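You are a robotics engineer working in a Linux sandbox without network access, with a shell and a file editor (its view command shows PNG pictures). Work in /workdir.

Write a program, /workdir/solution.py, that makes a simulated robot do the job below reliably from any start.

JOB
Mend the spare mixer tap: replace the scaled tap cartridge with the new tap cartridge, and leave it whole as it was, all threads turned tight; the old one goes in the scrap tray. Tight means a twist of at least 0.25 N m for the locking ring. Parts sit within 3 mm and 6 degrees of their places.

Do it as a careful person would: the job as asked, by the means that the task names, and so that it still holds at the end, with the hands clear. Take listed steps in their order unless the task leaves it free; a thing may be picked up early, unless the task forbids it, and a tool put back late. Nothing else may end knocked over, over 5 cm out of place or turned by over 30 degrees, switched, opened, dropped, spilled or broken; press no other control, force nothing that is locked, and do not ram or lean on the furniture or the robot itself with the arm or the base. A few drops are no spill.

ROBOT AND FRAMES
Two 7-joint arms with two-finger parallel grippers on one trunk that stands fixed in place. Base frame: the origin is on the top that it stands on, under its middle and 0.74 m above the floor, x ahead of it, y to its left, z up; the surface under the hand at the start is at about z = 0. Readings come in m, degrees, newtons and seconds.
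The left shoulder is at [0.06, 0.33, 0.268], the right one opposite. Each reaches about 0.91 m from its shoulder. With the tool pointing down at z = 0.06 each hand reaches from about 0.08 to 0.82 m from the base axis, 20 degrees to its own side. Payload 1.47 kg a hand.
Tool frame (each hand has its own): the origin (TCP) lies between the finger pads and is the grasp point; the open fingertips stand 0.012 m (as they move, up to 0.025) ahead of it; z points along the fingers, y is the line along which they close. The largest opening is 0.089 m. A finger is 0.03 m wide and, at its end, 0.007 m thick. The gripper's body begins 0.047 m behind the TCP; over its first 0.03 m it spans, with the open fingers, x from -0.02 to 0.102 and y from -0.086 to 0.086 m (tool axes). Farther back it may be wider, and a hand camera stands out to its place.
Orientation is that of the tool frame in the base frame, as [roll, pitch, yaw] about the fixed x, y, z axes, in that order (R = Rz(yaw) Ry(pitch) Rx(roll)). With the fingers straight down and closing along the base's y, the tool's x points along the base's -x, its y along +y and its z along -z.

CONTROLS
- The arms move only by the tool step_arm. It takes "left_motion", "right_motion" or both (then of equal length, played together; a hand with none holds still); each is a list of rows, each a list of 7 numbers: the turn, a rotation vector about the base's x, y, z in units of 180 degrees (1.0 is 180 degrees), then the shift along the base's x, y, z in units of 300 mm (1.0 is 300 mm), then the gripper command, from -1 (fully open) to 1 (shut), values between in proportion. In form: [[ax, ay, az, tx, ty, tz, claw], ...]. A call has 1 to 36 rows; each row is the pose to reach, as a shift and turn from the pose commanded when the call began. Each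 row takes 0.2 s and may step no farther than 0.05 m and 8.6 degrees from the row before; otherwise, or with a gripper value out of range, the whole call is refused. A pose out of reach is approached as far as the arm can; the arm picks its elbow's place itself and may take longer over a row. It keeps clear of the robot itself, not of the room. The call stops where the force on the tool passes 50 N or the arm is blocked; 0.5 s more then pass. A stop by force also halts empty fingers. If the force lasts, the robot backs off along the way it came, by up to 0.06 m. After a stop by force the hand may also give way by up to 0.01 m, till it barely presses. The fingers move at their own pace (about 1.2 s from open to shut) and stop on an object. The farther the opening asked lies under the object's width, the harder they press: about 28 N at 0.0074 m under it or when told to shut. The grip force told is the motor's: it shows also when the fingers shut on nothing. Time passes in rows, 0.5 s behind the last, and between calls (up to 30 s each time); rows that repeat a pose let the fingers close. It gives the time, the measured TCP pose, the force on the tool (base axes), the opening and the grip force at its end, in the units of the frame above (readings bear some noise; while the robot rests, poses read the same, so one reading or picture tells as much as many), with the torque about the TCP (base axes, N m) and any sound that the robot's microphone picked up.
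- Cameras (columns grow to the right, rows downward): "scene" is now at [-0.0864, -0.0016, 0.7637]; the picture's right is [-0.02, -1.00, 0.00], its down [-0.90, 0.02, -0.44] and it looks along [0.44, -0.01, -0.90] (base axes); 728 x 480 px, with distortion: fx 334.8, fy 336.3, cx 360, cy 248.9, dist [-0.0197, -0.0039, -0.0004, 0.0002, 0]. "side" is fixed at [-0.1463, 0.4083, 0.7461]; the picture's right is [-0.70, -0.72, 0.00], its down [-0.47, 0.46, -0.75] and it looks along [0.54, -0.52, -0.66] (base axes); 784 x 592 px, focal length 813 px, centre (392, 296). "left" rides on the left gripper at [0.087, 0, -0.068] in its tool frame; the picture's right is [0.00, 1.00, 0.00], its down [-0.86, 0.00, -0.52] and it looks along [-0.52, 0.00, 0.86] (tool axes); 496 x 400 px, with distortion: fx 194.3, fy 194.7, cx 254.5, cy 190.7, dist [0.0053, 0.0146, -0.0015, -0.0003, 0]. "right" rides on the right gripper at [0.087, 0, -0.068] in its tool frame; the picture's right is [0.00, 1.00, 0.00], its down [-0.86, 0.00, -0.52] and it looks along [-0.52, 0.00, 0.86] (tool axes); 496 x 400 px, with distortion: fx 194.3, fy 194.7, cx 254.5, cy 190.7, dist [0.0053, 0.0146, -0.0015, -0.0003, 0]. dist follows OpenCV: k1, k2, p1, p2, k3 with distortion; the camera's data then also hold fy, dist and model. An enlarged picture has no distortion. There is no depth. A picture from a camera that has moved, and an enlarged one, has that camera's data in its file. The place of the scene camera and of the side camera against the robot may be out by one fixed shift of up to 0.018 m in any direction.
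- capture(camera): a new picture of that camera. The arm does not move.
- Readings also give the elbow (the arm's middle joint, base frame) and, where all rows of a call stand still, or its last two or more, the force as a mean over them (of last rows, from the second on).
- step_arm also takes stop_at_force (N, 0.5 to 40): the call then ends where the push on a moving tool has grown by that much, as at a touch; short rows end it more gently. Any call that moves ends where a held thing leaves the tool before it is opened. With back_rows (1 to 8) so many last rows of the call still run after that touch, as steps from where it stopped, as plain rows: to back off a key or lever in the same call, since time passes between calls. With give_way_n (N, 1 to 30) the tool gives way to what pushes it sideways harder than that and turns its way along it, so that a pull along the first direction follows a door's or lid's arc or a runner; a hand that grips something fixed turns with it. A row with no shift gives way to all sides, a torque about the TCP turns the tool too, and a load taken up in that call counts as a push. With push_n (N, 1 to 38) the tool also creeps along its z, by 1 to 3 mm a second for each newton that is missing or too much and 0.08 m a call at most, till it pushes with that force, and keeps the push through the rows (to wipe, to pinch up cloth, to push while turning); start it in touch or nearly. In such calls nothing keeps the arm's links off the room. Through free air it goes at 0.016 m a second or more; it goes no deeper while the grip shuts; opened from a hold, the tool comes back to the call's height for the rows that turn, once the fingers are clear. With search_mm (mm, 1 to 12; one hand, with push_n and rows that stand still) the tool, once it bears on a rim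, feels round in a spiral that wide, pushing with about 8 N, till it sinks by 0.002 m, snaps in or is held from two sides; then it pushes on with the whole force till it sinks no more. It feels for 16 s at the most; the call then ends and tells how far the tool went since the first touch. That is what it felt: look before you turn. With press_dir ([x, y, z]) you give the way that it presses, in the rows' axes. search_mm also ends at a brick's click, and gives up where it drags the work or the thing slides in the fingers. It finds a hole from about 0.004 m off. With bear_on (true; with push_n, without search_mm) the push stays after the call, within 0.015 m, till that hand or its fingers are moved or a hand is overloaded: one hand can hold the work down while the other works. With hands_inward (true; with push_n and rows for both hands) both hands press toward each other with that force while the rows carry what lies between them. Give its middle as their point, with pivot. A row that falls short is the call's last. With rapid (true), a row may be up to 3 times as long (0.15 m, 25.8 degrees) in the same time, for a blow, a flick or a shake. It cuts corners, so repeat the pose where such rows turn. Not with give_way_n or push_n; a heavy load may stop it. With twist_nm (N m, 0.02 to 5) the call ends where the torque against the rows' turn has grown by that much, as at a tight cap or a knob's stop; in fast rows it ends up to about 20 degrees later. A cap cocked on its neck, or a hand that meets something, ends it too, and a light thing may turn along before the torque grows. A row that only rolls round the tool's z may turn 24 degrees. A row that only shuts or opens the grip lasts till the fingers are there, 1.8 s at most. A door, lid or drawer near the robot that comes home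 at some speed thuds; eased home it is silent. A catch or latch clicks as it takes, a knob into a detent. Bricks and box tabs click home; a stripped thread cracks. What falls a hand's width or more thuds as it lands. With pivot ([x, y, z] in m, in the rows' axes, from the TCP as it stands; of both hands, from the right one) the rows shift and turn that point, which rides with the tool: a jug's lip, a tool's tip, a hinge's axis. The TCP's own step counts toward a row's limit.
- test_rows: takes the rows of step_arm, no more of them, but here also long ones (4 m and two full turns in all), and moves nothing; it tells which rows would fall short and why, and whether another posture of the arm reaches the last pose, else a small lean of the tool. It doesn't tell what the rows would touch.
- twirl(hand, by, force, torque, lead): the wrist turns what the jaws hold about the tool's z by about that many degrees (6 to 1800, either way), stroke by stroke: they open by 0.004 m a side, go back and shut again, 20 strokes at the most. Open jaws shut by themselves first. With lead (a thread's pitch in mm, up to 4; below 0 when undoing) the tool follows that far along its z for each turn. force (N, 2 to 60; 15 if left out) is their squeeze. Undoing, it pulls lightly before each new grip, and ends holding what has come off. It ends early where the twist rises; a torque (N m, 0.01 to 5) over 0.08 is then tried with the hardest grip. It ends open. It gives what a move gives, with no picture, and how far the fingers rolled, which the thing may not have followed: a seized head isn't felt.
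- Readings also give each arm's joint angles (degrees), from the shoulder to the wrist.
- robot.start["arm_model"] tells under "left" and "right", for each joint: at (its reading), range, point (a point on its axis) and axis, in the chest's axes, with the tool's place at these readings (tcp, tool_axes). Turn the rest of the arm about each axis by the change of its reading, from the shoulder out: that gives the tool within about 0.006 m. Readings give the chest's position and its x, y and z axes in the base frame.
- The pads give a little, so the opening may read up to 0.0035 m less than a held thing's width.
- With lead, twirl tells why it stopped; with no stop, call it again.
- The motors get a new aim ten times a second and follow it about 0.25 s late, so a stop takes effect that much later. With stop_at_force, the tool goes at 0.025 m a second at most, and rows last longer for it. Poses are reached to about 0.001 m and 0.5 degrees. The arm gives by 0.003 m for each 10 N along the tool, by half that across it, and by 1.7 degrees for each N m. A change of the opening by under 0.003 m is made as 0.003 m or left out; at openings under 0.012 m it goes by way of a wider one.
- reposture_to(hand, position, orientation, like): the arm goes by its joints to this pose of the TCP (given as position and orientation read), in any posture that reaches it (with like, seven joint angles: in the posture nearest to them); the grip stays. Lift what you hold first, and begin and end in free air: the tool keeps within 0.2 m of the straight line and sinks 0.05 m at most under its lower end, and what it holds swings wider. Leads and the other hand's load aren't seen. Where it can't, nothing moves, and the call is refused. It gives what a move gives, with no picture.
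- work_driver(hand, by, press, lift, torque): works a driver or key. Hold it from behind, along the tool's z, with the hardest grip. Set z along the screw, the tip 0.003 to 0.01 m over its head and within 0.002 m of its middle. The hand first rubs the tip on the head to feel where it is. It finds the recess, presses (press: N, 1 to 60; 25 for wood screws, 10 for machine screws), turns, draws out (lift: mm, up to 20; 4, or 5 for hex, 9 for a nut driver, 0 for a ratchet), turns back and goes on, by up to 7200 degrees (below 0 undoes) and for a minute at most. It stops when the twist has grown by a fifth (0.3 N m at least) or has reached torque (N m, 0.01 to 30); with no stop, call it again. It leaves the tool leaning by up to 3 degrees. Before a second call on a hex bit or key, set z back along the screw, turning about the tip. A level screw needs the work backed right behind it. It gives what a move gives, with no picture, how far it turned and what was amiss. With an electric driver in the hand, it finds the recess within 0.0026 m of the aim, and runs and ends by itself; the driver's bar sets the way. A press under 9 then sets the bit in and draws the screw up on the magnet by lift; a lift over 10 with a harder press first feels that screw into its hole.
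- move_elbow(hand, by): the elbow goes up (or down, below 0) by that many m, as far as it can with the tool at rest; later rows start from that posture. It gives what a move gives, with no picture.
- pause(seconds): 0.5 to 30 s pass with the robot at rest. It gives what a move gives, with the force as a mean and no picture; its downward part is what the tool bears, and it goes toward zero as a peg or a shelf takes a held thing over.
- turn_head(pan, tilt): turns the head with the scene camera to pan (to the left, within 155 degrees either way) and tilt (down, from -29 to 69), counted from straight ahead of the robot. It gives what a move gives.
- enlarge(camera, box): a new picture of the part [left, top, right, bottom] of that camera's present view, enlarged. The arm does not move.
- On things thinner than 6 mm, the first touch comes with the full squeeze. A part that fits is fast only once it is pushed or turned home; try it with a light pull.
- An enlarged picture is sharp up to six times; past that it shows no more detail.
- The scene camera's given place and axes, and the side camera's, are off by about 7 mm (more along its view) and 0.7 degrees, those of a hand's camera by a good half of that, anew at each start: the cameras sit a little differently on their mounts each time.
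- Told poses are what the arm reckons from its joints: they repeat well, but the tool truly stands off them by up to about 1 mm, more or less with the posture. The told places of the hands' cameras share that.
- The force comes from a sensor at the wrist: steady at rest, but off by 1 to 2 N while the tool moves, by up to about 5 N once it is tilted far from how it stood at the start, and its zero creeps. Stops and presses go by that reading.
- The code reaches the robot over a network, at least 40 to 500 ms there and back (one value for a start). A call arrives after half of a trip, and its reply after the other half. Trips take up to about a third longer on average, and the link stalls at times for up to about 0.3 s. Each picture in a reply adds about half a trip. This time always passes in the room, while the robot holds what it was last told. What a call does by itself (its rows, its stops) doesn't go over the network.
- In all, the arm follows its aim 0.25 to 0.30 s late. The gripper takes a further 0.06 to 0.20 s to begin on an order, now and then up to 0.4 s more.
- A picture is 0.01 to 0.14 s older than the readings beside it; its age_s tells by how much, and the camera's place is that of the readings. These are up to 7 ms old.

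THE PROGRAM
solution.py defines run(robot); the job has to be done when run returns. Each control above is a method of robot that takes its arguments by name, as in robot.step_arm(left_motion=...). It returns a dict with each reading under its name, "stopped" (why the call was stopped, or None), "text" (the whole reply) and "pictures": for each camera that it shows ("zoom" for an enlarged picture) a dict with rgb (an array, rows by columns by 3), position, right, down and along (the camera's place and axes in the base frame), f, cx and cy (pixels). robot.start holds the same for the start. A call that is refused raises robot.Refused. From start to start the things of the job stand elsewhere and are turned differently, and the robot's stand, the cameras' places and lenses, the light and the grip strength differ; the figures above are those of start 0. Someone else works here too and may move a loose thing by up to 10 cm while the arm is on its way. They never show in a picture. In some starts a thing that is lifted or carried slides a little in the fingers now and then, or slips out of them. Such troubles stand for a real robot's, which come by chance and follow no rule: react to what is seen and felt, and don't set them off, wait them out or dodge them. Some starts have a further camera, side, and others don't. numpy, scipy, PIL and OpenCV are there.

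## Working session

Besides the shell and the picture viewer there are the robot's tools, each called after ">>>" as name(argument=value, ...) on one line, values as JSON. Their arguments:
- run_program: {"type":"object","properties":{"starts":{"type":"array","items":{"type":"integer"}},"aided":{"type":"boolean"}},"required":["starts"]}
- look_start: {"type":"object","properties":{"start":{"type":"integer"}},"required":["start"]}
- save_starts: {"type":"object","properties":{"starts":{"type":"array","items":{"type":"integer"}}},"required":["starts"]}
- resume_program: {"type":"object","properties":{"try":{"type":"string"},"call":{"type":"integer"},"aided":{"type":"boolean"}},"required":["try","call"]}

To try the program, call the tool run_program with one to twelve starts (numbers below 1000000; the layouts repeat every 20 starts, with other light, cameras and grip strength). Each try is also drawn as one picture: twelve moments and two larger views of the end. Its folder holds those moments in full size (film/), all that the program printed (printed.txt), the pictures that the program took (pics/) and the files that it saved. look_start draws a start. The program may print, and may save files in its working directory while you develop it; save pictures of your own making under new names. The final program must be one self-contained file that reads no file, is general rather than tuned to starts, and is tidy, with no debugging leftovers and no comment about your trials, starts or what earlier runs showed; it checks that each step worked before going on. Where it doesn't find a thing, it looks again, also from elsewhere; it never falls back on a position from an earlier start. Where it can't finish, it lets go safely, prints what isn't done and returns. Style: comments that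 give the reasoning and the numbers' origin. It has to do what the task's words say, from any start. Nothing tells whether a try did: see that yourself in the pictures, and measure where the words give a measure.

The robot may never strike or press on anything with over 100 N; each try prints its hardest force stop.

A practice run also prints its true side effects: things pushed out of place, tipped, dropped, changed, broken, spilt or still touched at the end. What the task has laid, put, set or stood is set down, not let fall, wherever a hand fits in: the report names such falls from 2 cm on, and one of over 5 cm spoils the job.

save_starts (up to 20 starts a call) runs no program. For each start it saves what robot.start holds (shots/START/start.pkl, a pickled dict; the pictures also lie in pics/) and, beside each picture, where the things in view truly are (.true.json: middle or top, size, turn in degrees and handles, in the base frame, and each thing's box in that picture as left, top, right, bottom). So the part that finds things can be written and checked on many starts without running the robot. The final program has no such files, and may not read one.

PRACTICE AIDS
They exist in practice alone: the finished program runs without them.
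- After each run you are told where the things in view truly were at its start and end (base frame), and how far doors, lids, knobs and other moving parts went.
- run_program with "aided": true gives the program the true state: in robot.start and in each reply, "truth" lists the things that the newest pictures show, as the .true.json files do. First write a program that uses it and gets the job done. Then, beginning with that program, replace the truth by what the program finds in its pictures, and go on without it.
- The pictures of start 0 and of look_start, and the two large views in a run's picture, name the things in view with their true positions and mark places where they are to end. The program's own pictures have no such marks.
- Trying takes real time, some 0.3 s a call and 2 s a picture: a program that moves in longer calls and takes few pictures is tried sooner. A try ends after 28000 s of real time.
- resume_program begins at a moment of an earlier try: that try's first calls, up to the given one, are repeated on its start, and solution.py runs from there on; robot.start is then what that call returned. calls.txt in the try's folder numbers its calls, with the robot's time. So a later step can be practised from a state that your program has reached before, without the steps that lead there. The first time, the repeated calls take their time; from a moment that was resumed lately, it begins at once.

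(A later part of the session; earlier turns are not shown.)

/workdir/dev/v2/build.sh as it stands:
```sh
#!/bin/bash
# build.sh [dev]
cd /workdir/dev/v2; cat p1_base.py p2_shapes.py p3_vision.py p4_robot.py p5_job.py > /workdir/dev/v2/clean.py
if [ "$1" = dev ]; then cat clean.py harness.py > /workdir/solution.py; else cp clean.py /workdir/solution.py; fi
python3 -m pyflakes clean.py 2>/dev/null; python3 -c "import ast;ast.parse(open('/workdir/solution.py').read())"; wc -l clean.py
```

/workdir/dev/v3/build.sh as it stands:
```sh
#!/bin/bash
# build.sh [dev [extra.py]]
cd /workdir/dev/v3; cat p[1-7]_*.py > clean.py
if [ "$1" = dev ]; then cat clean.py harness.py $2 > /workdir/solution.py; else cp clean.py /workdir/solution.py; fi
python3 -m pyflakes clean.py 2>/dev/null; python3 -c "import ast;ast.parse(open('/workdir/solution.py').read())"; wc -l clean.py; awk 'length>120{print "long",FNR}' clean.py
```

```bash
cd /workdir/dev/v3; cat p1_base.py p2_shapes.py p3_vision.py
```

```text
"""Replace the cartridge of a mixer tap.

The handle, the dome cover, the locking ring and the old cartridge come off in that order, and
the parts go back on in reverse with the new cartridge. The left hand does the work. The right
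one holds the loose-standing tap down while parts are pulled off, and helps to turn over a part
that has fallen on its head. Things are found by matching their known shapes to pictures, and
are measured again just before each grip. A step that goes wrong is taken up again from what a
new look shows.
"""
import functools
import heapq
import itertools
import operator
from collections import namedtuple

import cv2
import numpy as np
from scipy import ndimage
from scipy.optimize import least_squares
from scipy.spatial.transform import Rotation


class Mishap(Exception):
    """A step went wrong; it may be tried again after a new look."""


class Failed(Exception):
    """The job cannot go on."""


# ------------------------------------------------------------------ geometry
# Metres and degrees throughout; only the shapes are written in millimetres.

MM = 0.001
AHEAD, LEFT, UP = np.eye(3)
STILL = np.zeros(3)


def wrap(angle):
    return (angle + 180) % 360 - 180


def heading(azimuth):
    return np.array([np.cos(np.radians(azimuth)), np.sin(np.radians(azimuth)), 0])


def bearing(vector):
    return float(np.degrees(np.arctan2(vector[1], vector[0])))


def length(vectors):
    return np.linalg.norm(vectors, axis=-1)


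def apart(a, b):
    """Distance as seen from above."""
    return length((a - b)[..., :2])


def at(xy, z):
    return np.array([xy[0], xy[1], z])


def turn(axis, angle):
    return Rotation.from_rotvec(np.asarray(axis, float) * angle, degrees=True).as_matrix()


def pointing_down(azimuth):
    """Tool axes with the fingers down and the hand camera out toward this azimuth."""
    return np.column_stack([heading(azimuth), heading(azimuth - 90), -UP])


def grid(centre, reach, step):
    """Level square of points round a centre."""
    line = np.arange(-round(reach / step), round(reach / step) + 1) * step
    return centre + np.stack(np.meshgrid(line, line, [0]), -1).reshape(-1, 3)


class Pose:
    """A frame: its axes as columns, and its origin. Called on points, it carries them outward."""

    def __init__(self, rot, pos=STILL):
        self.rot, self.pos = rot, pos

    def __matmul__(self, other):
        return Pose(self.rot @ other.rot, self.rot @ other.pos + self.pos)

    def __call__(self, points):
        return points @ self.rot.T + self.pos

    def inverse(self):
        return Pose(self.rot.T, -self.pos @ self.rot)

    def shifted(self, shift):
        return Pose(self.rot, self.pos + shift)

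    def raised_to(self, height):
        return Pose(self.rot, at(self.pos, max(height, self.pos[2])))

    def turn_to(self, other):
        """Rotation vector, in the outer frame, that gives this frame the other's axes."""
        return Rotation.from_matrix(other.rot @ self.rot.T).as_rotvec(degrees=True)

    def is_near(self, other, distance, angle):
        return length(other.pos - self.pos) < distance and length(self.turn_to(other)) < angle

    @property
    def yaw(self):
        return bearing(self.rot[:, 0])

    @property
    def tilt(self):
        """Angle between the z axis and straight up."""
        return float(np.degrees(np.arccos(np.clip(self.rot[2, 2], -1, 1))))

    @property
    def plain(self):
        """Whether the z axis points straight up, straight down or level."""
        return abs(self.tilt - 90 * round(self.tilt / 90)) < 0.1

    @property
    def lean(self):
        """Of a tool: the rotation vector that swings its fingers out from straight down."""
        return heading(bearing(self.rot[:, 2]) - 90) * (180 - self.tilt)

    @property
    def plumb_yaw(self):
        """Of a tool: its yaw once the fingers are swung back to straight down."""
        return bearing(turn(self.lean, -1) @ self.rot[:, 0])

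    def back(self, distance):
        """Of a tool: drawn back along its fingers."""
        return self.shifted(-distance * self.rot[:, 2])


def upright(pos=STILL, yaw=0.0):
    return Pose(turn(UP, yaw), pos)


def yaws(start, stop, step):
    return [upright(yaw=yaw) for yaw in np.arange(start, stop, step)]


# -------------------------------------------------------------------- shapes
# Sizes are measured in enlarged pictures of the things, and checked against the finger gap.

# Colours as (log red/green, log blue/green, tolerance). Such ratios hardly change with the light.
COLOURS = {
    "green": (-0.16, -0.15, 0.14), "red": (0.90, -0.09, 0.45), "blue": (-0.50, 0.45, 0.50),
    "grey": (0.06, -0.04, 0.17), "brass": (0.27, -0.86, 0.32), "scale": (0.14, -0.26, 0.22),
    "wood": (0.27, -0.42, 0.2),
}


def circle(r, z, y=0.0, count=12):
    """Points on a level circle."""
    angle = np.arange(count) * 2 * np.pi / count
    return np.column_stack([r * np.cos(angle), y + r * np.sin(angle), np.full(count, z)])


def flank(r, z):
    """Points round an upright cylinder, and its normals there."""
    return circle(r, z, count=24), circle(1, 0, count=24)


class Shape:
    """A rigid thing as a camera sees it: edges, solids and patches of colour."""

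    def __init__(self, in_sight=0.4):
        self.in_sight = in_sight    # the share of its edges that a view must show for a full score
        self.edges = []     # (points, tangents, weight): edges fixed on the thing
        self.rods = []      # (start, end, radius, bore, weight): solid, with sides that show as edges
        self.boxes = []     # (low corner, high corner): solid
        self.patches = []   # (colour, points, normals): those on chrome have normals
        self.skins = {}

    def rim(self, r, z, weight=1.0, y=0.0):
        count = int(np.clip(2 * r, 10, 36))
        tangents = np.cross(UP, circle(1, 0, count=count))
        self.edges.append((circle(r, z, y, count) * MM, tangents, weight))
        return self

    def line(self, start, end, weight=1.0):
        along = np.subtract(end, start)
        points = start + np.linspace(0.06, 0.94, 14)[:, None] * along
        self.edges.append((points * MM, np.tile(along / length(along), (14, 1)), weight))
        return self

    def frame(self, corners, weight=1.0):
        for start, end in zip(corners, np.roll(corners, 1, axis=0)):
            self.line(start, end, weight)
        return self

    def rod(self, start, end, r, weight=1.0, bore=0.0):
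        self.rods.append((np.multiply(start, MM), np.multiply(end, MM), r * MM, bore * MM, weight))
        return self

    def wall(self, r, bottom, top, weight=1.0, bore=0.0):
        return self.rod((0, 0, bottom), (0, 0, top), r, weight, bore)

    def box(self, low, high):
        self.boxes.append((np.multiply(low, MM), np.multiply(high, MM)))
        return self

    def patch(self, colour, *points):
        self.patches.append((colour, np.vstack(points) * MM, None))
        return self

    def chrome(self, *faces, colour="grey"):
        """A patch on polished metal, from pairs of points and normals."""
        points, normals = zip(*(np.broadcast_arrays(*face) for face in faces))
        self.patches.append((colour, np.vstack(points) * MM, np.vstack(normals)))
        return self

    def add(self, other, lift):
        self.edges += [(points + lift, tangents, weight) for points, tangents, weight in other.edges]
        self.rods += [(start + lift, end + lift, *rest) for start, end, *rest in other.rods]
        self.boxes += [(low + lift, high + lift) for low, high in other.boxes]
        self.patches += [(colour, points + lift, normals) for colour, points, normals in other.patches]
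        return self

    def middle(self):
        points = np.vstack([edge[0] for edge in self.edges])
        return (points.min(0) + points.max(0)) / 2

    def extent(self):
        return length(np.ptp(np.vstack([edge[0] for edge in self.edges]), axis=0))

    def skin(self, step=0.004):
        """Points on the surfaces of the solids, at most step apart."""
        def spread(low, high):
            return np.linspace(low, high, int(np.ceil(length(np.atleast_1d(high - low)) / step)) + 1)
        if step not in self.skins:
            points = []
            for (low, high), face in itertools.product(self.boxes, range(3)):
                lines = [[a, b] if k == face else spread(a, b) for k, (a, b) in enumerate(zip(low, high))]
                points.append(np.stack(np.meshgrid(*lines), -1).reshape(-1, 3))
            for start, end, r, bore, _ in self.rods:
                axes = Rotation.align_vectors([end - start], [UP])[0].as_matrix()
                hoop = circle(1, 0, count=int(np.ceil(2 * np.pi * r / step)) + 3) @ axes.T
                points += [middle + hoop * r for middle in spread(start, end)]
                points += [middle + hoop * inner for middle in (start, end) for inner in spread(bore, r)]
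            self.skins[step] = np.vstack(points)
        return self.skins[step]

    def resting(self, rot):
        """The pose with these axes that has the middle over the origin and the lowest point at height 0."""
        return Pose(rot, -at(rot @ self.middle, (self.skin() @ rot[2]).min()))

    def touches(self, points, margin):
        """Whether any point comes this near to one of the boxes."""
        return any(((points > low - margin) & (points < high + margin)).all(-1).any() for low, high in self.boxes)

    def outline(self, eye):
        """Edge points, their tangents and weights, with the rods' sides as seen from eye."""
        edges = list(self.edges)
        for start, end, r, _, weight in self.rods:
            axis = (end - start) / length(end - start)
            toward = eye - start - axis * ((eye - start) @ axis)
            if weight and length(toward) > r:
                graze = np.degrees(np.arccos(r / length(toward)))
                count = int(np.clip(length(end - start) / 0.003, 4, 14))
                middle = start + np.linspace(0.1, 0.9, count)[:, None] * (end - start)
                for side in (graze, -graze):
                    out = turn(axis, side) @ toward * r / length(toward)
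                    edges.append((middle + out, np.tile(axis, (count, 1)), weight))
        return (np.vstack([edge[0] for edge in edges]), np.vstack([edge[1] for edge in edges]),
                np.concatenate([np.full(len(edge[0]), edge[2]) for edge in edges]))

    def spots(self, eye, up):
        """(colour, points) of the patches that eye sees. Chrome counts only where it mirrors what is
        above: elsewhere it takes the table's colour."""
        for colour, points, normals in self.patches:
            if normals is not None:
                rays = (eye - points) / length(eye - points)[:, None]
                points = points[2 * (rays * normals).sum(-1) * (normals @ up) - rays @ up > 0.3]
            yield colour, points[~self.hides(points, eye)]

    def hides(self, points, eye):
        """Which points have a solid between them and the eye.

        Each ray is cut to the stretches that lie inside a solid: one for a box, and for a rod one
        on either side of its bore. The solids are taken a little small, so that they do not hide
        their own edges.
        """
        shrink, rays = 0.2 * MM, eye - points + 1e-9
        stretches = []
        for low, high in self.boxes:
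            cuts = np.sort([(low + shrink - points) / rays, (high - shrink - points) / rays], axis=0)
            stretches.append((cuts[0].max(-1), cuts[1].min(-1)))
        for start, end, r, bore, _ in self.rods:
            axis = (end - start) / length(end - start)
            ends = [(start - points) @ axis + shrink, (end - points) @ axis - shrink]
            enter, leave = np.sort(ends / (rays @ axis), axis=0)
            out, across = np.cross(points - start, axis), np.cross(rays, axis)
            rate = (across ** 2).sum(-1)
            nearest = -(out * across).sum(-1) / rate
            outer, inner = (np.sqrt(np.maximum(nearest ** 2 - ((out ** 2).sum(-1) - radius ** 2) / rate, 0))
                            for radius in (r - shrink, bore + shrink))
            for near, far in ((nearest - outer, nearest - inner), (nearest + inner, nearest + outer)):
                stretches.append((np.maximum(near, enter), np.minimum(far, leave)))
        first = 1.5 * MM / length(rays)
        return np.any([np.maximum(enter, first) < np.minimum(leave, 1) for enter, leave in stretches], axis=0)


def handle_shape():
    """x runs along the lever; the blue dot lies to its left."""
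    shape = Shape(0.6).wall(22, 0, 27.4, 0.5).wall(18.6, 27, 31, 0)
    shape.rim(21.7, 0.2, 0.5).rim(22, 27.4).rim(18.6, 31).rim(7.3, 0, 1.5)
    shape.rim(2.5, 31, 2, y=8).rim(2.5, 31, 2, y=-8)
    for half, tip, levels in ((10, 89, (23, 28.4)), (8.5, 87.5, (21.4, 30))):      # the lever is chamfered
        shape.box((18, -half, levels[0]), (tip, half, levels[1]))
        for z in levels:
            shape.line((22, half, z), (86, half, z), 0.7).line((22, -half, z), (86, -half, z), 0.7)
            shape.line((tip, -6, z), (tip, 6, z), 0.3)
    spine = np.linspace((30, 0, 25.7), (82, 0, 25.7), 8)
    shape.chrome((circle(14, 31), UP), (circle(14, 0), -UP), flank(22, 7), flank(22, 17))
    shape.chrome(*[(spine + out, out / length(out)) for out in (10 * LEFT, -10 * LEFT, 4.3 * UP, -4.3 * UP)])
    return shape.chrome(([(0, 8, 31)], UP), colour="blue").chrome(([(0, -8, 31)], UP), colour="red")


def dome_shape():
    shape = Shape(0.6).wall(27.5, 0, 22.8, 0.5, bore=24.5).wall(26.1, 22, 26, 0, bore=23)
    shape.wall(25, 25.5, 26.5, 0, bore=13.1).wall(21, 25.5, 27.6, 0, bore=13.1)
    shape.rim(27.4, 0.2, 0.6).rim(27.5, 22.8, 0.5).rim(26.1, 26).rim(13.1, 27.6, 1.5).rim(13.1, 25.8)
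    return shape.chrome((circle(18, 28), UP), (circle(18, 25), -UP), flank(27.5, 11))


def ring_shape():
    shape = Shape(0.6).wall(24, 0, 16.5, bore=20.6).wall(22, 15, 18, 0, bore=12.6)
    shape.rim(24, 0).rim(24, 16.5, 0.5).rim(23.2, 17.6, 0.5).rim(12.6, 18).rim(20.6, 0).rim(12.6, 15, 0.5)
    return shape.patch("brass", circle(18.5, 18), circle(24, 8), circle(17, 15))


def cartridge_shape(body, head):
    shape = Shape(0.6).wall(16, 0, 2, 0).wall(17.5, 1, 37).wall(12, 36, 52.5).wall(10, 52, 54, 0).wall(4.5, 53, 74.4)
    shape.rim(16, 0).rim(17.5, 1.2, 0.5).rim(17.5, 3.7, 0.7).rim(17.5, 6.2, 0.7).rim(17.5, 37)
    shape.rim(12, 37.5).rim(12, 52.5).rim(11, 54.2).rim(4.5, 74.5, 2).rim(3, 76)
    shape.patch(body, circle(17.5, 15), circle(17.5, 28), circle(15, 37))
    return shape.patch(head, circle(8.5, 54), circle(12, 47))


def body_shape():
    """The bare tap on its block; x runs along the spout."""
    shape = Shape().box((-60, -60, 0), (115, 60, 37))
    end_piece = Shape().wall(12, 78, 101, 0).wall(8.3, 101, 107, 0).rim(12, 101.5).rim(8.3, 107.3)
    for z, weight in ((37, 1.0), (0, 0.4)):
        shape.frame([(-60, -60, z), (115, -60, z), (115, 60, z), (-60, 60, z)], weight)
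< truncated lines 351-398 >
...width, outer, back, front in ((15, 9, -20, tip), (15, 14, -20, tip - 18), (18, 30, -42, tip - 38)):
            low, high = sorted([side * half, side * (half + outer)])
            shape.box((-width, low, back), (width, high, front))
    shape.box((-20, -52 - 0.78 * half, -85), (20, 52 + 0.78 * half, -45)).box((-20, -49, -85), (35, 49, -47))
    shape.box((-35, -49, -160), (35, 49, -85)).box((-54, -16, -115), (-30, 16, -78)).wall(48, -300, -160, 0)
    return shape.box((0, -20, -97), (107, 20, -63)) if camera else shape


@functools.cache
def tap_shape(*parts):
    shape = body_shape()
    for part in parts:
        shape.add(part.shape, UP * part.seat)
    return shape


PARTS_TRAY, SCRAP_TRAY = tray_shape("green"), tray_shape("red")
LEAFLET, POSTS, WALL = leaflet_shape(), posts_shape(), wall_shape()
VEILED_TAP = body_shape().wall(36, 135, 190, 0)     # for when it is not known what lies on top
TRAY_FLOOR, BLOCK_TOP = 0.004, 0.037


# --------------------------------------------------------------------- parts

OPEN = 0.089        # the largest finger gap
SLACK = 0.018       # how much wider than a part the fingers open
CAMERA = np.array([0.087, 0, -0.068])       # in the tool frame

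FITTING, STANDING, CARRYING = range(3)      # what a grip is good for


class Grip(namedtuple("Grip", "pose width use cost")):
    """A tool pose, the finger gap there, what the grip is good for, and how much it is disliked."""

    def moved(self, by, cost=0.0):
        return self._replace(pose=by @ self.pose, cost=self.cost + cost)


@functools.cache
def hand_points(width):
    """Points on the gripper, both shut on this width and, unless that is nil, opened from it."""
    return np.vstack([hand_shape(gap).skin(0.012) for gap in (width, width and min(width + SLACK, OPEN))])


class Part:
    """A part of the tap; its origin is the middle of its bottom.

    width   the finger gap in the square grip from above, with which it is fitted
    reach   height of the TCP in that grip; the fingertips stay 2 to 4 mm clear of the table,
            or of the cartridge's shoulder
    seat    height of the part's bottom on the whole tap
    entry   height of its bottom when it can first touch the tap on its way down
    holds   (point, width, lines to close along), for gripping it when it has fallen
    """

    def __init__(self, name, shape, height, width, reach, seat, entry, holds, is_round=True):
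        self.name, self.shape, self.height, self.width, self.reach = name, shape, height, width, reach
        self.seat, self.entry, self.holds, self.is_round = seat, entry, holds, is_round

    def square_grip(self, azimuth):
        return Grip(Pose(pointing_down(azimuth), UP * self.reach), self.width, FITTING, 0.0)

    def square_grips(self):
        azimuths = range(0, 360, 15) if self.is_round else (0, 180, 15, -15, 165, 195)     # past the lever
        return [self.square_grip(azimuth) for azimuth in azimuths]

    def other_grips(self):
        """From all round each hold, deep and shallow, with the middle or the edge of the pads.

        The part can be stood up from a grip that keeps the hand above its bottom. Failing that, a
        grip from well below leaves its top free for the other hand.
        """
        grips = []
        for point, width, lines in self.holds:
            for line, angle, depth, aside in itertools.product(lines, range(0, 360, 15), (4, 10, 16), (0, 9, -9)):
                along = turn(line, angle) @ (AHEAD if line[2] else UP)
                rot = np.column_stack([np.cross(line, along), line, along])
                pose = Pose(rot, (point + rot @ (aside, 0, depth)) * MM).back(fingertips(width))
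                skin = pose.inverse()(self.shape.skin(0.006))
                if any(hand_shape(width + more).touches(skin, 0.002) for more in (0.006, SLACK)):
                    continue
                stands = length(pose.lean) < 50 and pose(hand_points(width))[:, 2].min() > 0.002
                cost = 1.5 + 0.003 * length(pose.lean) if stands else 2.5 + 0.04 * max(0, pose.tilt - 60)
                sight = pose(CAMERA) - self.shape.middle
                cost += 0.6 * (abs(sight[2]) > 0.87 * length(sight))    # seen end-on, its tilt cannot be told
                cost += 0.06 * abs(aside) - 0.02 * depth
                grips.append(Grip(pose, width, STANDING if stands else CARRYING, cost))
        return grips

    def levelled(self, pose):
        """The nearest stance that the part keeps on a level top. On its side, the handle dips by 8 degrees."""
        if self.is_round or not 45 < pose.tilt < 135:
            off = (pose.tilt + 45) % 90 - 45
            return self.shape.resting(turn(heading(bearing(pose.rot[:, 2]) - 90), off) @ pose.rot)
        return self.stances([90 * np.sign(pose.rot[2, 1])], [8], [pose.yaw])[0]

    def stances(self, rolls, pitches=(0,), headings=range(0, 360, 12)):
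        """The part rolled about its x axis, pitched and turned, on a floor at height 0."""
        attitudes = itertools.product(rolls, pitches, headings)
        if self.is_round:       # its heading counts only as far as its axis leans over
            counts = np.ceil(24 * np.sin(np.radians(rolls)) + 0.5).clip(0).astype(int)
            attitudes = [(roll, 0, 360 * k / count) for roll, count in zip(rolls, counts) for k in range(count)]
        return [self.shape.resting(Rotation.from_euler("xyz", angles, degrees=True).as_matrix())
                for angles in attitudes]


RADIAL = [heading(azimuth) for azimuth in range(0, 360, 15)]
HANDLE = Part("tap handle", handle_shape(), 0.031, 0.0435, 0.026, 0.166, 0.188, is_round=False,
              holds=[((0, 0, 13), 0.0435, RADIAL), ((0, 0, 15), 0.031, [UP, -UP]),
                     ((44, 0, 26), 0.02, [LEFT, -LEFT]), ((60, 0, 26), 0.02, [LEFT, -LEFT])])
DOME = Part("dome cover", dome_shape(), 0.028, 0.0548, 0.0255, 0.134, 0.156, [((0, 0, 11), 0.0548, RADIAL)])
RING = Part("locking ring", ring_shape(), 0.018, 0.0476, 0.0245, 0.137, 0.156, [((0, 0, 8), 0.0476, RADIAL)])
OLD, NEW = (Part(name, cartridge_shape(*colours), 0.076, 0.024, 0.065, 0.112, 0.148,
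                 [((0, 0, 22), 0.035, RADIAL), ((0, 0, 38), 0.076, [UP, -UP])])
            for name, colours in (("scaled cartridge", ("scale", "scale")), ("new cartridge", ("blue", "grey"))))


# -------------------------------------------------------------------- vision
# A thing is found by laying its shape over a picture: the score is high where the picture has
# edges along the shape's edges and the right colours on its patches. A true match scores 0.4
# to 1, chance stays under 0.3.

Match = namedtuple("Match", "pose score")
NO_MATCH = Match(None, 0.0)
by_score = operator.attrgetter("score")


def sliding(by, yaw=0.0, rise=0.0):
    """The moves, as (shift, turn), by which a standing thing's pose may be off."""
    moves = [(AHEAD * by, STILL), (LEFT * by, STILL)]
    return moves + [(STILL, UP * yaw)] * bool(yaw) + [(UP * rise, STILL)] * bool(rise)


def tumbling(by, angle, axes=(AHEAD, LEFT, UP)):
    """The same for a thing that may lie any way."""
    return sliding(by, rise=by) + [(STILL, axis * angle) for axis in axes]


class View:
    """An undistorted picture with its camera, and the things known to stand in its way."""

    def __init__(self, name, rgb, f, centre, camera, screens):
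        self.name, self.rgb = name, rgb.astype(np.float32)
        self.f, self.centre, self.camera = f, np.array(centre), camera
        self.size = np.array(rgb.shape[1::-1])
        self.screens = [(shape, pose) for shape, pose in screens if self.covers(pose(shape.skin(0.012))).any()]
        self.maps = {}

    def pixels(self, points):
        seen = self.camera.inverse()(points)
        return seen[..., :2] / np.maximum(seen[..., 2:], MM) * self.f + self.centre

    def covers(self, points):
        pixels = self.pixels(points)
        return ((pixels > 2) & (pixels < self.size - 3)).all(-1)

    def shows(self, points):
        """Which points are in the picture and not hidden."""
        shown = self.covers(points)
        for shape, pose in self.screens:
            local = pose.inverse()
            shown &= ~shape.hides(local(points), local(self.camera.pos))
        return shown

    def sample(self, image, points):
        """Values of a picture-sized array at a table of points; 0 outside the picture."""
        return cv2.remap(image, self.pixels(points).astype(np.float32), None, cv2.INTER_LINEAR)

    def hues(self):
        red, green, blue = cv2.split(np.log(cv2.GaussianBlur(self.rgb, (0, 0), 1) + 4))
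        return np.dstack([red - green, blue - green])

    def colour(self, name):
        """1 where the picture has this colour, falling to 0 beyond its tolerance."""
        if name not in self.maps:
            off = length(self.hues() - COLOURS[name][:2]) / COLOURS[name][2]
            glare = self.rgb.max(-1) > 250      # a burnt-out pixel may be of any colour
            self.maps[name] = np.maximum(1 / (1 + off ** 4), 0.6 * glare).astype(np.float32)
        return self.maps[name]

    def edges(self, blur):
        """Edge direction as a doubled angle, so that light-dark and dark-light count alike.

        Strength is taken against the neighbourhood, as chrome gives faint and glaring edges
        side by side. The floor of 0.04 keeps wood grain and picture noise from counting.
        """
        blur = 2 ** (round(2 * np.log2(max(blur, 0.8))) / 2)
        if blur not in self.maps:
            image = cv2.GaussianBlur(np.log(self.rgb + 20), (0, 0), blur)
            image = 2 * image - image.mean(-1, keepdims=True)     # hue counts double
            dy, dx = (slope * blur for slope in np.gradient(image, axis=(0, 1)))
            xx, yy, xy = (dx * dx).sum(-1), (dy * dy).sum(-1), (dx * dy).sum(-1)
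            level = 0.3 * (xx + yy) + 1.2 * cv2.GaussianBlur(xx + yy, (0, 0), 2 * blur) + 0.04 ** 2
            self.maps[blur] = np.dstack([(xx - yy) / level, 2 * xy / level]).astype(np.float32)
        return self.maps[blur]

    def scorer(self, shape, pose, grain, judging=True, screened=True):
        """A function that rates poses near this one, with edges blurred to about grain.

        In judging, colours count too, and the scores of unlike poses can be compared.
        """
        eye = pose.inverse()(self.camera.pos)
        scale = self.f / max(self.camera.inverse()(pose(shape.middle))[2], 0.05)

        def shown(local):
            return (self.shows if screened else self.covers)(pose(local))
        outline = shape.outline(eye)
        points, tangents, weights = (column[~shape.hides(outline[0], eye)] for column in outline)
        pixels, kept = self.pixels(pose(points)), shown(points)
        if kept.sum() < 25:
            return lambda rots, places: np.zeros(len(places))
        if judging:     # edges that fall together in the picture count once
            _, cells, counts = np.unique(pixels // (0.004 * scale) @ (1, 1e4), return_inverse=True, return_counts=True)
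            weights = weights / counts[cells]
        # A few edges fit anywhere by chance, so a thing that shows few cannot score high.
        weights = weights * kept / (max(weights[kept].sum(), shape.in_sight * weights.sum()) + 4)
        step = self.pixels(pose(points + tangents * MM)) - pixels
        angle = 2 * np.arctan2(step[:, 1], step[:, 0])
        points, wanted = points[kept], (-np.column_stack([np.cos(angle), np.sin(angle)]) * weights[:, None])[kept]
        edges = self.edges(grain * scale)
        patches = [(self.colour(name), spots[shown(spots)]) for name, spots in shape.spots(eye, pose.rot[2]) if judging]

        def score(rots, places):
            def placed(local):
                return local @ np.swapaxes(rots, -1, -2) + places[:, None]
            fit = np.einsum("pnk,nk->p", self.sample(edges, placed(points)), wanted)
            hues = [self.sample(image, placed(spots)).mean(1) for image, spots in patches if len(spots)]
            return fit * (0.25 + 0.75 * np.mean(hues, 0) if hues else 0.6)
        return score

    def refine(self, shape, pose, moves, coarse, fine):
        """Best pose nearby: clouds of poses shrink round their best members, on ever sharper edges."""
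        random, pivot = np.random.default_rng(0), UP * shape.middle[2]
        moves = np.array([np.r_[shift, spin] for shift, spin in moves], float)
        for grain, width in zip(np.geomspace(coarse, fine, 3), (1, 0.5, 0.25)):
            score = self.scorer(shape, pose, grain, judging=False)
            middle, spread = np.zeros(len(moves)), np.eye(len(moves)) * width ** 2
            for _ in range(2 + len(moves)):
                cloud = random.multivariate_normal(middle, spread, 40 * len(moves))
                cloud[0] = middle
                rots = Rotation.from_rotvec((cloud @ moves)[:, 3:], degrees=True).as_matrix() @ pose.rot
                places = pose(pivot) - rots @ pivot + (cloud @ moves)[:, :3]
                best = np.argsort(-score(rots, places), kind="stable")[:len(cloud) // 8]
                off = cloud[best] - middle
                middle, spread = cloud[best].mean(0), 0.8 * off.T @ off / len(best) + 0.1 * spread
            pose = Pose(rots[best[0]], places[best[0]])
        return Match(pose, float(self.scorer(shape, pose, fine)(pose.rot, pose.pos[None])[0]))

    def search(self, shape, stances, places, step, moves, fine=0.0003, keep=4):
        """Try every stance shifted to every place (step apart) and refine the best few; best first.

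        The outline changes with the line of sight, so it is drawn anew for each tile of places
        that spans some 15 degrees of the view.
        """
        places = places[self.covers(places + stances[0](shape.middle))]
        if not len(places):
            return [NO_MATCH]
        span = max(0.09, 0.27 * length(places + stances[0].pos - self.camera.pos).min())
        tiles = np.unique((places - places.min(0)) // span, axis=0, return_inverse=True)[1].ravel()
        rated = np.zeros((len(stances), len(places)))
        for (row, stance), tile in itertools.product(enumerate(stances), np.unique(tiles)):
            some = places[tiles == tile]
            score = self.scorer(shape, stance.shifted(some.mean(0)), step / 2, screened=not tiles.any())
            rated[row, tiles == tile] = score(stance.rot, some + stance.pos)
        found, rots = [], np.array([stance.rot for stance in stances])
        while len(found) < keep and rated.max() > 0:
            row, column = np.unravel_index(rated.argmax(), rated.shape)
            alike = np.einsum("rij,ij->r", rots, rots[row]) > 2.7      # within 30 degrees
            rated[np.ix_(alike, length(places - places[column]) < 2.5 * step)] = 0
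            found.append(self.refine(shape, stances[row].shifted(places[column]), moves, max(step / 2, fine), fine))
        return sorted(found, key=by_score, reverse=True) or [NO_MATCH]
```

```bash
cd /workdir/dev/v3; ./build.sh; sed -n 200,262p p2_shapes.py; cat p4_robot.py
```

```text
2000 clean.py
    shape.patch(body, circle(17.5, 15), circle(17.5, 28), circle(15, 37))
    return shape.patch(head, circle(8.5, 54), circle(12, 47))


def body_shape():
    """The bare tap on its block; x runs along the spout."""
    shape = Shape().box((-60, -60, 0), (115, 60, 37))
    end_piece = Shape().wall(12, 78, 101, 0).wall(8.3, 101, 107, 0).rim(12, 101.5).rim(8.3, 107.3)
    for z, weight in ((37, 1.0), (0, 0.4)):
        shape.frame([(-60, -60, z), (115, -60, z), (115, 60, z), (-60, 60, z)], weight)
    shape.wall(27.5, 37, 132.3, 0.7).wall(20.6, 132, 146.8)
    shape.rim(30, 41, 0.7).rim(27.5, 132.3).rim(20.6, 134).rim(20.6, 146.8).rim(18.5, 147.6)
    shape.rod((27, 0, 78), (100, 0, 94), 11.4).add(end_piece, AHEAD * 0.1045)
    shape.chrome((np.linspace((40, 0, 92.6), (90, 0, 103.6), 8), UP))
    return shape.patch("brass", circle(20.6, 141))


def tray_shape(colour):
    shape = Shape().frame([(100, 100, 12), (100, -100, 12), (-100, -100, 12), (-100, 100, 12)])
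    for low, high in ((-100, -93), (93, 100)):
        shape.box((low, -100, 0), (high, 100, 12)).box((-100, low, 0), (100, high, 12))
    return shape.patch(colour, grid(UP * 4, 80, 40))


def leaflet_shape():
    """A board that leans back along y from its foot edge, with its prop behind."""
    shape = Shape().frame([(-210, 0, 0), (210, 0, 0), (210, 135, 265), (-210, 135, 265)])
    for share in np.linspace(0.01, 1, 27):
        shape.box((-210, 135 * share, 265 * share - 10), (210, 193, 265 * share))
    return shape.patch("grey", [(x, 135 * s, 265 * s) for x in (-195, 0, 195) for s in (0.05, 0.5, 0.95)])


def wall_shape():
    """The line where the table meets the wall; x points into the wall. That counts as 2 cm nearer."""
    shape, along = Shape().box((-20, -900, 895), (150, 900, 900)), range(-500, 500, 100)
    for y in along:
        shape.line((0, y, 0), (0, y + 100, 0))
    return shape.patch("wood", [(-50, y + 50, 0) for y in along]).patch("grey", [(0, y + 50, 60) for y in along])


def posts_shape():
    """The robot's own posts: those of the two arms, and that of the head, which leans back."""
    shape = Shape().wall(45, 0, 60, 0).box((0, -25, 0), (90, 25, 60)).rod((0, 0, 60), (-150, 0, 500), 25, 0)
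    return shape.rod((60, 330, 0), (60, 330, 340), 70, 0).rod((60, -330, 0), (60, -330, 340), 70, 0)


def fingertips(gap):
    """How far the fingertips stand ahead of the TCP: they swing forward as they close."""
    return np.interp(gap, [0.024, 0.043, 0.055, 0.073, 0.089], [24.6, 23.4, 21.7, 17.5, 12]) * MM


@functools.cache
def hand_shape(gap, camera=True):
    """The gripper in its tool frame: fingers, knuckles, linkage, body, wrist and camera."""
    half, tip = gap / 2 / MM, fingertips(gap) / MM
    shape = Shape()
    for side in (1, -1):
        for width, outer, back, front in ((15, 9, -20, tip), (15, 14, -20, tip - 18), (18, 30, -42, tip - 38)):
            low, high = sorted([side * half, side * (half + outer)])
            shape.box((-width, low, back), (width, high, front))
    shape.box((-20, -52 - 0.78 * half, -85), (20, 52 + 0.78 * half, -45)).box((-20, -49, -85), (35, 49, -47))
    shape.box((-35, -49, -160), (35, 49, -85)).box((-54, -16, -115), (-30, 16, -78)).wall(48, -300, -160, 0)
    return shape.box((0, -20, -97), (107, 20, -63)) if camera else shape


# --------------------------------------------------------------------- robot

GIVE = np.array([0.15, 0.15, 0.3]) * MM     # how far a hand that points down gives, per newton


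class Rig:
    """The robot, with its latest readings and the sounds heard so far."""

    def __init__(self, robot):
        self.robot, self.readings, self.sounds = robot, robot.start, []

    def call(self, control, **arguments):
        reply = getattr(self.robot, control)(**arguments)
        if "left_position" in reply:
            self.readings = reply
        self.sounds += [line for line in reply["text"].splitlines() if line.startswith("heard")]
        return reply


class Hand:
    """One arm's readings, plain moves and reach."""

    def __init__(self, rig, name):
        self.rig, self.name, self.side = rig, name, 1 if name == "left" else -1
        self.shoulder = np.array([0.06, 0.33 * self.side, 0.268])
        self.asked_gap = self.gap if self.read("finger_force") < 5 else 0.0
        self.tare()

    def read(self, what):
        return self.rig.readings[f"{self.name}_{what}"]

    @property
    def pose(self):
        rot = Rotation.from_euler("xyz", self.read("orientation"), degrees=True).as_matrix()
        return Pose(rot, np.array(self.read("position")))

    @property
    def gap(self):
        return self.read("finger_gap")

    def tare(self):
        """The wrist sensor's zero creeps, so it is taken anew just before each contact."""
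        self.zero = np.r_[self.read("contact_force"), self.read("wrist_torque")]

    @property
    def force(self):
        return self.read("contact_force") - self.zero[:3]

    @property
    def twist(self):
        return self.read("wrist_torque")[2] - self.zero[5]

    def row(self, shift, spin):
        claw = np.clip(1 - 2 * self.asked_gap / OPEN, -1, 1)
        return [float(value) for value in (*np.divide(spin, 180), *np.divide(shift, 0.3), claw)]

    def move(self, shift=STILL, spin=STILL, gap=None, step=0.025, rate=8, rest=0, **stops):
        """Shift and turn, step and rate to a row, then rest some rows. Tells why it stopped."""
        if gap is not None:
            self.asked_gap = gap
        count = int(np.clip(np.ceil(max(length(shift) / step, length(spin) / rate)), 1, 36 - rest))
        shares = np.minimum(np.arange(1, count + rest + 1) / count, 1)
        rows = [self.row(share * shift, share * spin) for share in shares]
        return self.rig.call("step_arm", **{self.name + "_motion": rows}, **stops)["stopped"]

    def go(self, pose, **how):
        return self.move(pose.pos - self.pose.pos, self.pose.turn_to(pose), **how)

    def reposture(self, pose, like):
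        angles = Rotation.from_matrix(pose.rot).as_euler("xyz", degrees=True)
        self.rig.call("reposture_to", hand=self.name, position=list(pose.pos), orientation=list(angles), like=like)

    def settle(self, pose):
        """Work off the last millimetre, which a long move leaves."""
        for _ in range(3):
            if not self.pose.is_near(pose, 0.8 * MM, 0.5):
                self.go(pose, rest=1)

    def yield_and_feed(self, rise):
        """Go up or down a little, and sideways as far as the work pushes the hand."""
        self.move(at(np.clip(self.force, -8, 8) * GIVE, rise), rest=2)
        return self.force[2]

    def load(self, push=0.0):
        """Move till the hand presses down with this force, and with none sideways."""
        for _ in range(6):
            excess = self.force - UP * push
            if length(excess) < 4:
                return
            self.move(np.clip(excess, -14, 14) * GIVE, rest=2)

    def azimuth(self, pos):
        return bearing(pos - self.shoulder)

    def wrist(self, pose):
        """In the arm model the wrist lies 0.247 m behind the TCP and 0.076 m off the tool's axis."""
        return pose(0.076 * heading(bearing(pose.inverse()(self.shoulder))) - 0.247 * UP)

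    def forearm(self, pose):
        """Points under the forearm. It is 0.351 m long, the upper arm 0.298 m, and the elbow is up."""
        wrist = self.wrist(pose)
        span = length(wrist - self.shoulder)
        along = (span ** 2 + 0.298 ** 2 - 0.351 ** 2) / (2 * span)
        elbow = self.shoulder + (wrist - self.shoulder) * along / span + UP * np.sqrt(max(0.298 ** 2 - along ** 2, 0))
        girth = np.vstack([circle(50, 0), circle(35, -35), (0, 0, -50)]) * MM
        return (np.linspace(wrist, elbow, 10)[:, None] + girth).reshape(-1, 3)

    def roll(self, pose):
        """The last joint's angle at a pose, give or take the elbow's swing."""
        return wrap(pose.plumb_yaw - self.azimuth(self.wrist(pose)))

    def strain(self, pose):
        """How ill a pose suits the arm, which spans 0.18 to 0.64 m from shoulder to wrist.

        A tool that leans outward comes in line with the forearm, where the wrist spins wildly.
        """
        roll, span = abs(self.roll(pose)), length(self.wrist(pose) - self.shoulder)
        if roll > 155 or not 0.18 < span < 0.64:
            return np.inf
        outward = pose.rot[:, 2] @ heading(self.azimuth(self.wrist(pose)))
        return 0.0003 * roll + 3 * max(0, 0.24 - span, span - 0.59) + max(0, outward - 0.3)

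    def route(self, start, end, least=1):
        """Poses along a straight line, turning the way round that the last joint allows.

        They are near enough together for a plain turn to lead from each to the next.
        """
        first = self.azimuth(self.wrist(start)) + self.side * self.read("joint angles")[6]
        first += wrap(start.plumb_yaw - first)
        sweep = self.azimuth(self.wrist(end)) + self.roll(end) - first
        piece = 170 if max(length(start.lean), length(end.lean)) < 10 else 60
        shares = np.linspace(0, 1, max(least, int(abs(sweep) // piece) + 1) + 1)[1:]
        return [Pose(turn(start.lean + share * (end.lean - start.lean), 1) @ pointing_down(first + share * sweep),
                     start.pos + share * (end.pos - start.pos)) for share in shares]

    def reaches(self, poses):
        """Whether the arm can go through these poses. Turns add up, also beyond half a turn."""
        rows, last = [], STILL
        for pose in poses:
            spin = self.pose.turn_to(pose)
            other_way = spin * (1 - 360 / max(length(spin), 1e-6))
            last = spin if length(spin - last) < length(other_way - last) else other_way
            rows.append(self.row(pose.pos - self.pose.pos, last))
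        return "every row is in reach" in self.rig.call("test_rows", **{self.name + "_motion": rows})["text"]


class Eyes:
    """Takes views with the scene camera and the left hand's camera."""

    def __init__(self, rig, hand):
        self.rig, self.hand = rig, hand
        self.wide = {name: rig.readings["pictures"][name] for name in ("scene", "left")}
        self.mount = hand.pose.inverse() @ self.told(self.wide["left"])
        self.fix = upright()      # how the hand camera sits against its told pose

    @staticmethod
    def told(picture):
        axes = np.column_stack([picture["right"], picture["down"], picture["along"]])
        return Pose(Rotation.from_matrix(axes).as_matrix(), np.array(picture["position"]))

    def view(self, name, picture, rgb, screens):
        camera = self.told(picture) @ self.fix if name == "left" else self.told(picture)
        return View(name, rgb, picture["f"], (picture["cx"], picture["cy"]), camera, screens)

    def look(self, name, screens=()):
        picture = self.wide[name] = self.rig.call("capture", camera=name)["pictures"][name]
        plain = np.array([[picture["f"], 0, picture["cx"]], [0, picture["f"], picture["cy"]], [0, 0, 1]])
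        lens = plain.copy()
        lens[1, 1] = picture.get("fy", picture["f"])
        bend = cv2.initUndistortRectifyMap(lens, np.array(picture.get("dist", np.zeros(5)), float), None,
                                           plain, picture["rgb"].shape[1::-1], cv2.CV_32FC1)
        rgb = cv2.remap(picture["rgb"], *bend, cv2.INTER_LINEAR, borderMode=cv2.BORDER_REPLICATE)
        return self.view(name, picture, rgb, screens)

    def zoom(self, name, point, size, screens=()):
        """An enlarged view, about size metres high, round a point."""
        wide = self.wide[name]
        camera = self.hand.pose @ self.mount @ self.fix if name == "left" else self.told(wide)
        seen = camera.inverse()(point)
        scale, bounds = wide["f"] / max(seen[2], 0.05), np.array(wide["rgb"].shape[1::-1])
        half = bounds * np.clip(size * scale / bounds[1], 1 / 6, 0.9) / 2     # sharp up to six times
        middle = np.clip(seen[:2] * scale + (wide["cx"], wide["cy"]), half, bounds - half)
        box = [int(value) for value in (*(middle - half), *(middle + half))]
        picture = self.rig.call("enlarge", camera=name, box=box)["pictures"]["zoom"]
        return self.view(name, picture, picture["rgb"], screens)

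    def calibrate(self, sightings):
        """Correct the hand camera's pose so that several (view, pose) of the fitted handle agree.

        The camera is out by about 4 mm and 0.4 degrees, far more than the parts' play allows.
        Gives the tap's pose and the misfit that is left.
        """
        marks = circle(20, 31, count=4) * MM

        def fix(x):
            return Pose(Rotation.from_rotvec(x[3:6], degrees=True).as_matrix(), x[:3] * MM)

        def handle(x):
            return upright(at(x[6:8] * MM, HANDLE.seat), x[8])

        def misfits(x):
            errors = []
            for view, pose in sightings:
                seen = view.camera.inverse()(pose(marks))
                due = (view.camera @ self.fix.inverse() @ fix(x)).inverse()(handle(x)(marks))
                errors.append((due * seen[:, 2:] / due[:, 2:] - seen)[:, :2] / (0.1 * MM))
            return np.r_[np.ravel(errors), x[:3] / 4, x[3:6] / 0.4]
        first = sightings[0][1]
        result = least_squares(misfits, np.r_[np.zeros(6), first.pos[:2] / MM, first.yaw])
        self.fix = fix(result.x)
        return handle(result.x).shifted(-UP * HANDLE.seat), np.std(result.fun[:-6]) * 0.1 * MM
```

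```bash
cd /workdir/dev/v3; cat p5_scene.py
```

```text
# --------------------------------------------------------------------- scene

TRAVEL = 0.25           # TCP height at which a held part clears the tap
STAND_OFF = 0.065       # a part is looked at from this far behind its grip
PARKED = [16, -41, -26, 126, -16, 92, -91]     # joint angles of a parked arm, as read


class Scene:
    """What is known to be where."""

    def __init__(self):
        self.tap = None                             # pose of the tap
        self.fitted = [OLD, RING, DOME, HANDLE]     # the parts that sit square on it, from the bottom up
        self.loose = {}                             # part -> pose, of those that stand or lie about
        self.around = {POSTS: upright()}            # shape -> pose, of trays and leaflet
        self.arms = []

    def things(self, *but):
        """(shape, pose) of all things, hands and carried parts but those named."""
        things = [(shape, pose) for shape, pose in self.around.items() if shape not in but]
        things += [(part.shape, pose) for part, pose in self.loose.items() if part not in but]
        if self.tap and "tap" not in but:
            things.append((tap_shape(*(part for part in self.fitted if part not in but)), self.tap))
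        for arm in self.arms:
            if arm not in but:
                things.append((hand_shape(arm.gap), arm.pose))
                if arm.held and arm.held not in but:
                    things.append((arm.held.shape, arm.held_pose))
        return things

    def floor(self, places):
        """Height of what a thing would stand on at these places."""
        heights = np.zeros(np.shape(places)[:-1])
        for tray in (PARTS_TRAY, SCRAP_TRAY):
            if tray in self.around:
                inside = np.abs(self.around[tray].inverse()(places)[..., :2]).max(-1) < 0.1
                heights = np.where(inside, TRAY_FLOOR, heights)
        if self.tap:
            local = self.tap.inverse()(places)
            inside = (local[..., 0] > -0.06) & (local[..., 0] < 0.115) & (np.abs(local[..., 1]) < 0.06)
            heights = np.where(inside, BLOCK_TOP, heights)
        return heights

    def grounded(self, places):
        return places + UP * (self.floor(places) - places[..., 2])[..., None]

    def headroom(self, grip):
        """How far the hand stays above the floor in a grip."""
        points = grip.pose(hand_points(grip.width))
        return (points[:, 2] - self.floor(points)).min()

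    def vacant(self, points):
        """Which points are neither in the wall, nor under the leaflet, nor in a loose part."""
        vacant = np.ones(len(points), bool)
        if WALL in self.around:
            vacant &= self.around[WALL].inverse()(points)[:, 0] < 0
        if LEAFLET in self.around:
            x, y, _ = self.around[LEAFLET].inverse()(points).T
            vacant &= (np.abs(x) > 0.21) | (y < 0) | (y > 0.17)
        for part, pose in self.loose.items():
            vacant &= length(points - pose(UP * part.height / 2)) > 0.018
        return vacant

    def could_lie(self, part, pose):
        """Whether a part in this pose rests on the floor, and is not sunk into anything."""
        points = pose(part.shape.skin())
        inner = (points + points.mean(0)) / 2
        return (self.vacant(inner).all() and apart(inner, self.tap.pos).min() > 0.02
                and (inner[:, 2] - self.floor(inner)).min() > -0.004
                and (points[:, 2] - self.floor(points)).min() < 0.012)

    def lies_on_tap(self, part):
        """Whether a loose part has come to rest on top of the tap."""
        return part in self.loose and self.loose[part](part.shape.middle)[2] > 0.11

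    def in_scrap(self, part):
        middle = self.around[SCRAP_TRAY].inverse()(self.loose[part](part.shape.middle))
        return np.abs(middle[:2]).max() < 0.085 and middle[2] < 0.05


class Room:
    """How near points come to some things. Each thing counts as solid down to the table, so a
    hand that is clear at some pose is clear all the way up from there."""

    CELL, CORNER, COUNT = 0.0025, np.array([-0.2, -0.7]), np.array([440, 600])
    SPREADS = np.arange(12) * CELL

    def __init__(self, things):
        tops = np.full(self.COUNT, -1, np.float32)
        for shape, pose in things:
            points = pose(shape.skin())
            np.maximum.at(tops, self.cells(points), points[:, 2])
        # The map of heights, with the things grown sideways by one cell after another.
        self.tops = np.array([cv2.dilate(tops, cv2.getStructuringElement(cv2.MORPH_ELLIPSE, (2 * k + 3,) * 2))
                              for k in range(len(self.SPREADS))])

    def cells(self, points):
        return tuple(np.clip(np.rint((points[:, :2] - self.CORNER) / self.CELL).astype(int), 0, self.COUNT - 1).T)

    def clearance(self, points):
        """Heights are known better than places, so they are given 2 mm."""
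        x, y = self.cells(points)
        near = points[:, 2] - self.tops[-1, x, y] < 0.03
        above = points[near, 2] - self.tops[:, x[near], y[near]] + 0.002
        return np.maximum(above, self.SPREADS[:, None]).min(initial=0.03)


class Arm(Hand):
    """A hand that minds the things around it and the part that it carries."""

    def __init__(self, rig, name, scene):
        super().__init__(rig, name)
        self.scene = scene
        self.grip = None        # the grip last taken
        self.in_hand = None     # the gripped part's pose in the tool frame
        self.held = None        # the part, while it is carried
        scene.arms.append(self)

    @property
    def held_pose(self):
        return self.pose @ self.in_hand

    @property
    def gripping(self):
        """The pads give, so the gap may read up to 3.5 mm under the part's width."""
        return bool(self.grip) and self.asked_gap == 0 and abs(self.gap - self.grip.width) < 0.004

    def check_hold(self):
        if self.held and not self.gripping:
            raise Mishap(f"the {self.held.name} left the fingers")

    def points(self, pose, width):
        """Points on the forearm, the hand and what it carries, were the tool at this pose."""
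        points = [self.forearm(pose), pose(hand_points(width))]
        return np.vstack(points + [(pose @ self.in_hand)(self.held.shape.skin(0.01))] if self.held else points)

    def steer(self, pose, exact=True, **how):
        """Move where the hand should meet nothing."""
        stopped = self.go(pose, **how)
        self.check_hold()
        if stopped:
            raise Mishap(f"the {self.name} hand met something on its way")
        if exact and length(self.pose.pos - pose.pos) > 0.01:
            raise Mishap(f"the {self.name} arm fell short")

    def rise(self, height=TRAVEL):
        if self.pose.pos[2] < height - 0.005:
            self.steer(self.pose.raised_to(height), step=0.015 if self.held else 0.025)

    def detour(self, start, end, least=1):
        """A route on which the hand turns only where its camera swings clear of the wall."""
        wall = self.scene.around.get(WALL)
        first, last = (pose.shifted(-wall.rot[:, 0] * (wall.inverse()(pose.pos)[0] + 0.16))
                       if wall and wall.inverse()(pose.pos)[0] > -0.15 else pose for pose in (start, end))
        return [first] * (first is not start) + self.route(first, last, least) + [end] * (last is not end)

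    def cross(self, poses, gap=None):
        """Go straight up, then across to above the first pose, at the lowest height that clears all.

        Nothing moves unless the arm can go on from there through the poses; tells whether it can.
        """
        room, width = Room(self.scene.things(self)), max(self.gap, gap or 0)
        for height in np.arange(TRAVEL, 0.38, 0.04):
            start, end = self.pose.raised_to(height), poses[0].raised_to(height)
            clear = min(room.clearance(self.points(way, width)) for way in self.detour(start, end, 30))
            if clear > 0.014:
                break
        if clear < min(0.0035, room.clearance(self.points(start, width))):
            return False
        if not self.reaches([start, *self.detour(start, end, 6), *poses]):
            return False
        self.rise(height)
        for way in self.detour(start, end):
            self.steer(way, gap=gap)
        return True

    def travel(self, pose, gap=None):
        if not self.cross([pose], gap):
            raise Mishap(f"the {self.name} arm cannot go where it should")
        if not self.pose.is_near(pose, 0.002, 0.5):
            self.steer(pose)

    def choose(self, grips, room, back=0.0):
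        """Take the cheapest of these grips that is clear and in reach, and go above the pose that
        lies so far back from it. None if there is none.

        Clearance takes long to reckon, so it is added to a grip's cost only once that is the lowest.
        """
        queue = [(grip.cost + self.strain(grip.pose), False, index) for index, grip in enumerate(grips)]
        queue, refused = sorted(entry for entry in queue if entry[0] < np.inf), []
        while queue and len(refused) < 12:
            cost, reckoned, index = heapq.heappop(queue)
            pose, width = grips[index][:2]
            if any(pose.is_near(other, 0.03, 25) for other in refused):
                continue
            if not reckoned:
                clear = min(room.clearance(self.points(pose.back(share * STAND_OFF), width)) for share in (0, 0.4, 1))
                if clear > 0.0035:
                    heapq.heappush(queue, (cost + 20 * max(0, 0.025 - clear), True, index))
            elif self.cross([pose.back(back), pose], None if self.held else min(width + SLACK, OPEN)):
                return grips[index]
            else:
                refused.append(pose)
        return None

    def hover(self, point, height, *rolls):
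        """Bring the hand over a point, or near that, at the first of these rolls that the arm can
        take; tells whether it could. Empty fingers open, so as not to hide the point."""
        azimuth, out = self.azimuth(point), np.clip(apart(point, self.shoulder), 0.25, 0.62)
        for short, roll in itertools.product((0, 0.08), rolls):
            pose = Pose(pointing_down(azimuth + roll), at(self.shoulder + heading(azimuth) * (out - short), height))
            if self.held is HANDLE:     # its lever hides what lies straight below
                pose = pose.shifted(0.09 * pose.rot[:, 1] * np.sign(pose.rot[:, 1] @ (self.shoulder - pose.pos)))
            if self.cross([pose], None if self.held else OPEN):
                if Room(self.scene.things(self)).clearance(self.points(pose, self.gap)) < 0.01:
                    pose = self.pose
                self.steer(pose, rest=1)      # at rest, as a picture is a little older than its pose
                return True
        return False

    def park(self):
        """Out to the side, above the leaflet's top and out of the scene camera's way."""
        place = np.array([0.33, 0.45 * self.side, 0.36])
        pose = Pose(pointing_down(self.azimuth(place) - 110 * self.side), place)
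        if not self.pose.is_near(pose, 0.01, 3):
            start = self.pose.raised_to(0.33)
            for way in [start, *self.detour(start, pose)]:
                self.steer(way, exact=False)
            if self.read("joint angles")[5] < 20 or not self.pose.is_near(pose, 0.01, 3):
                self.reposture(pose, PARKED)        # the wrist has flipped over on the way
            if self.read("elbow")[2] < 0.45:        # it sinks outward little by little, toward the side wall
                self.rig.call("move_elbow", hand=self.name, by=0.3)

    def close_on(self, part, pose, grip):
        """Come in round a part from the stand-off, feeling for anything in the way, and grip."""
        self.grip = grip
        self.settle(grip.pose.back(STAND_OFF))
        self.steer(grip.pose, step=0.005, stop_at_force=6)
        self.settle(grip.pose)
        self.tare()
        self.move(gap=0)
        if not self.gripping:
            raise Mishap(f"the fingers missed the {part.name}")
        self.in_hand = self.pose.inverse() @ pose

    def let_go(self):
        """Take the load off, open, and draw back along the fingers."""
        self.load(0)
        self.held = None
        self.move(gap=min(max(self.gap, self.grip.width) + SLACK, OPEN))
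        self.steer(self.pose.back(STAND_OFF), step=0.02, rest=1)

    def get_clear(self):
        """After a mishap: keep a part that is still carried, let go of all else, and go up."""
        if not self.gripping or self.held in self.scene.fitted:
            self.held = None
        if self.grip and not self.held:
            if self.asked_gap == 0:
                self.let_go()
            elif self.pose.is_near(self.grip.pose, STAND_OFF, 10):
                self.go(self.pose.back(STAND_OFF), step=0.02)
        self.rise()
```

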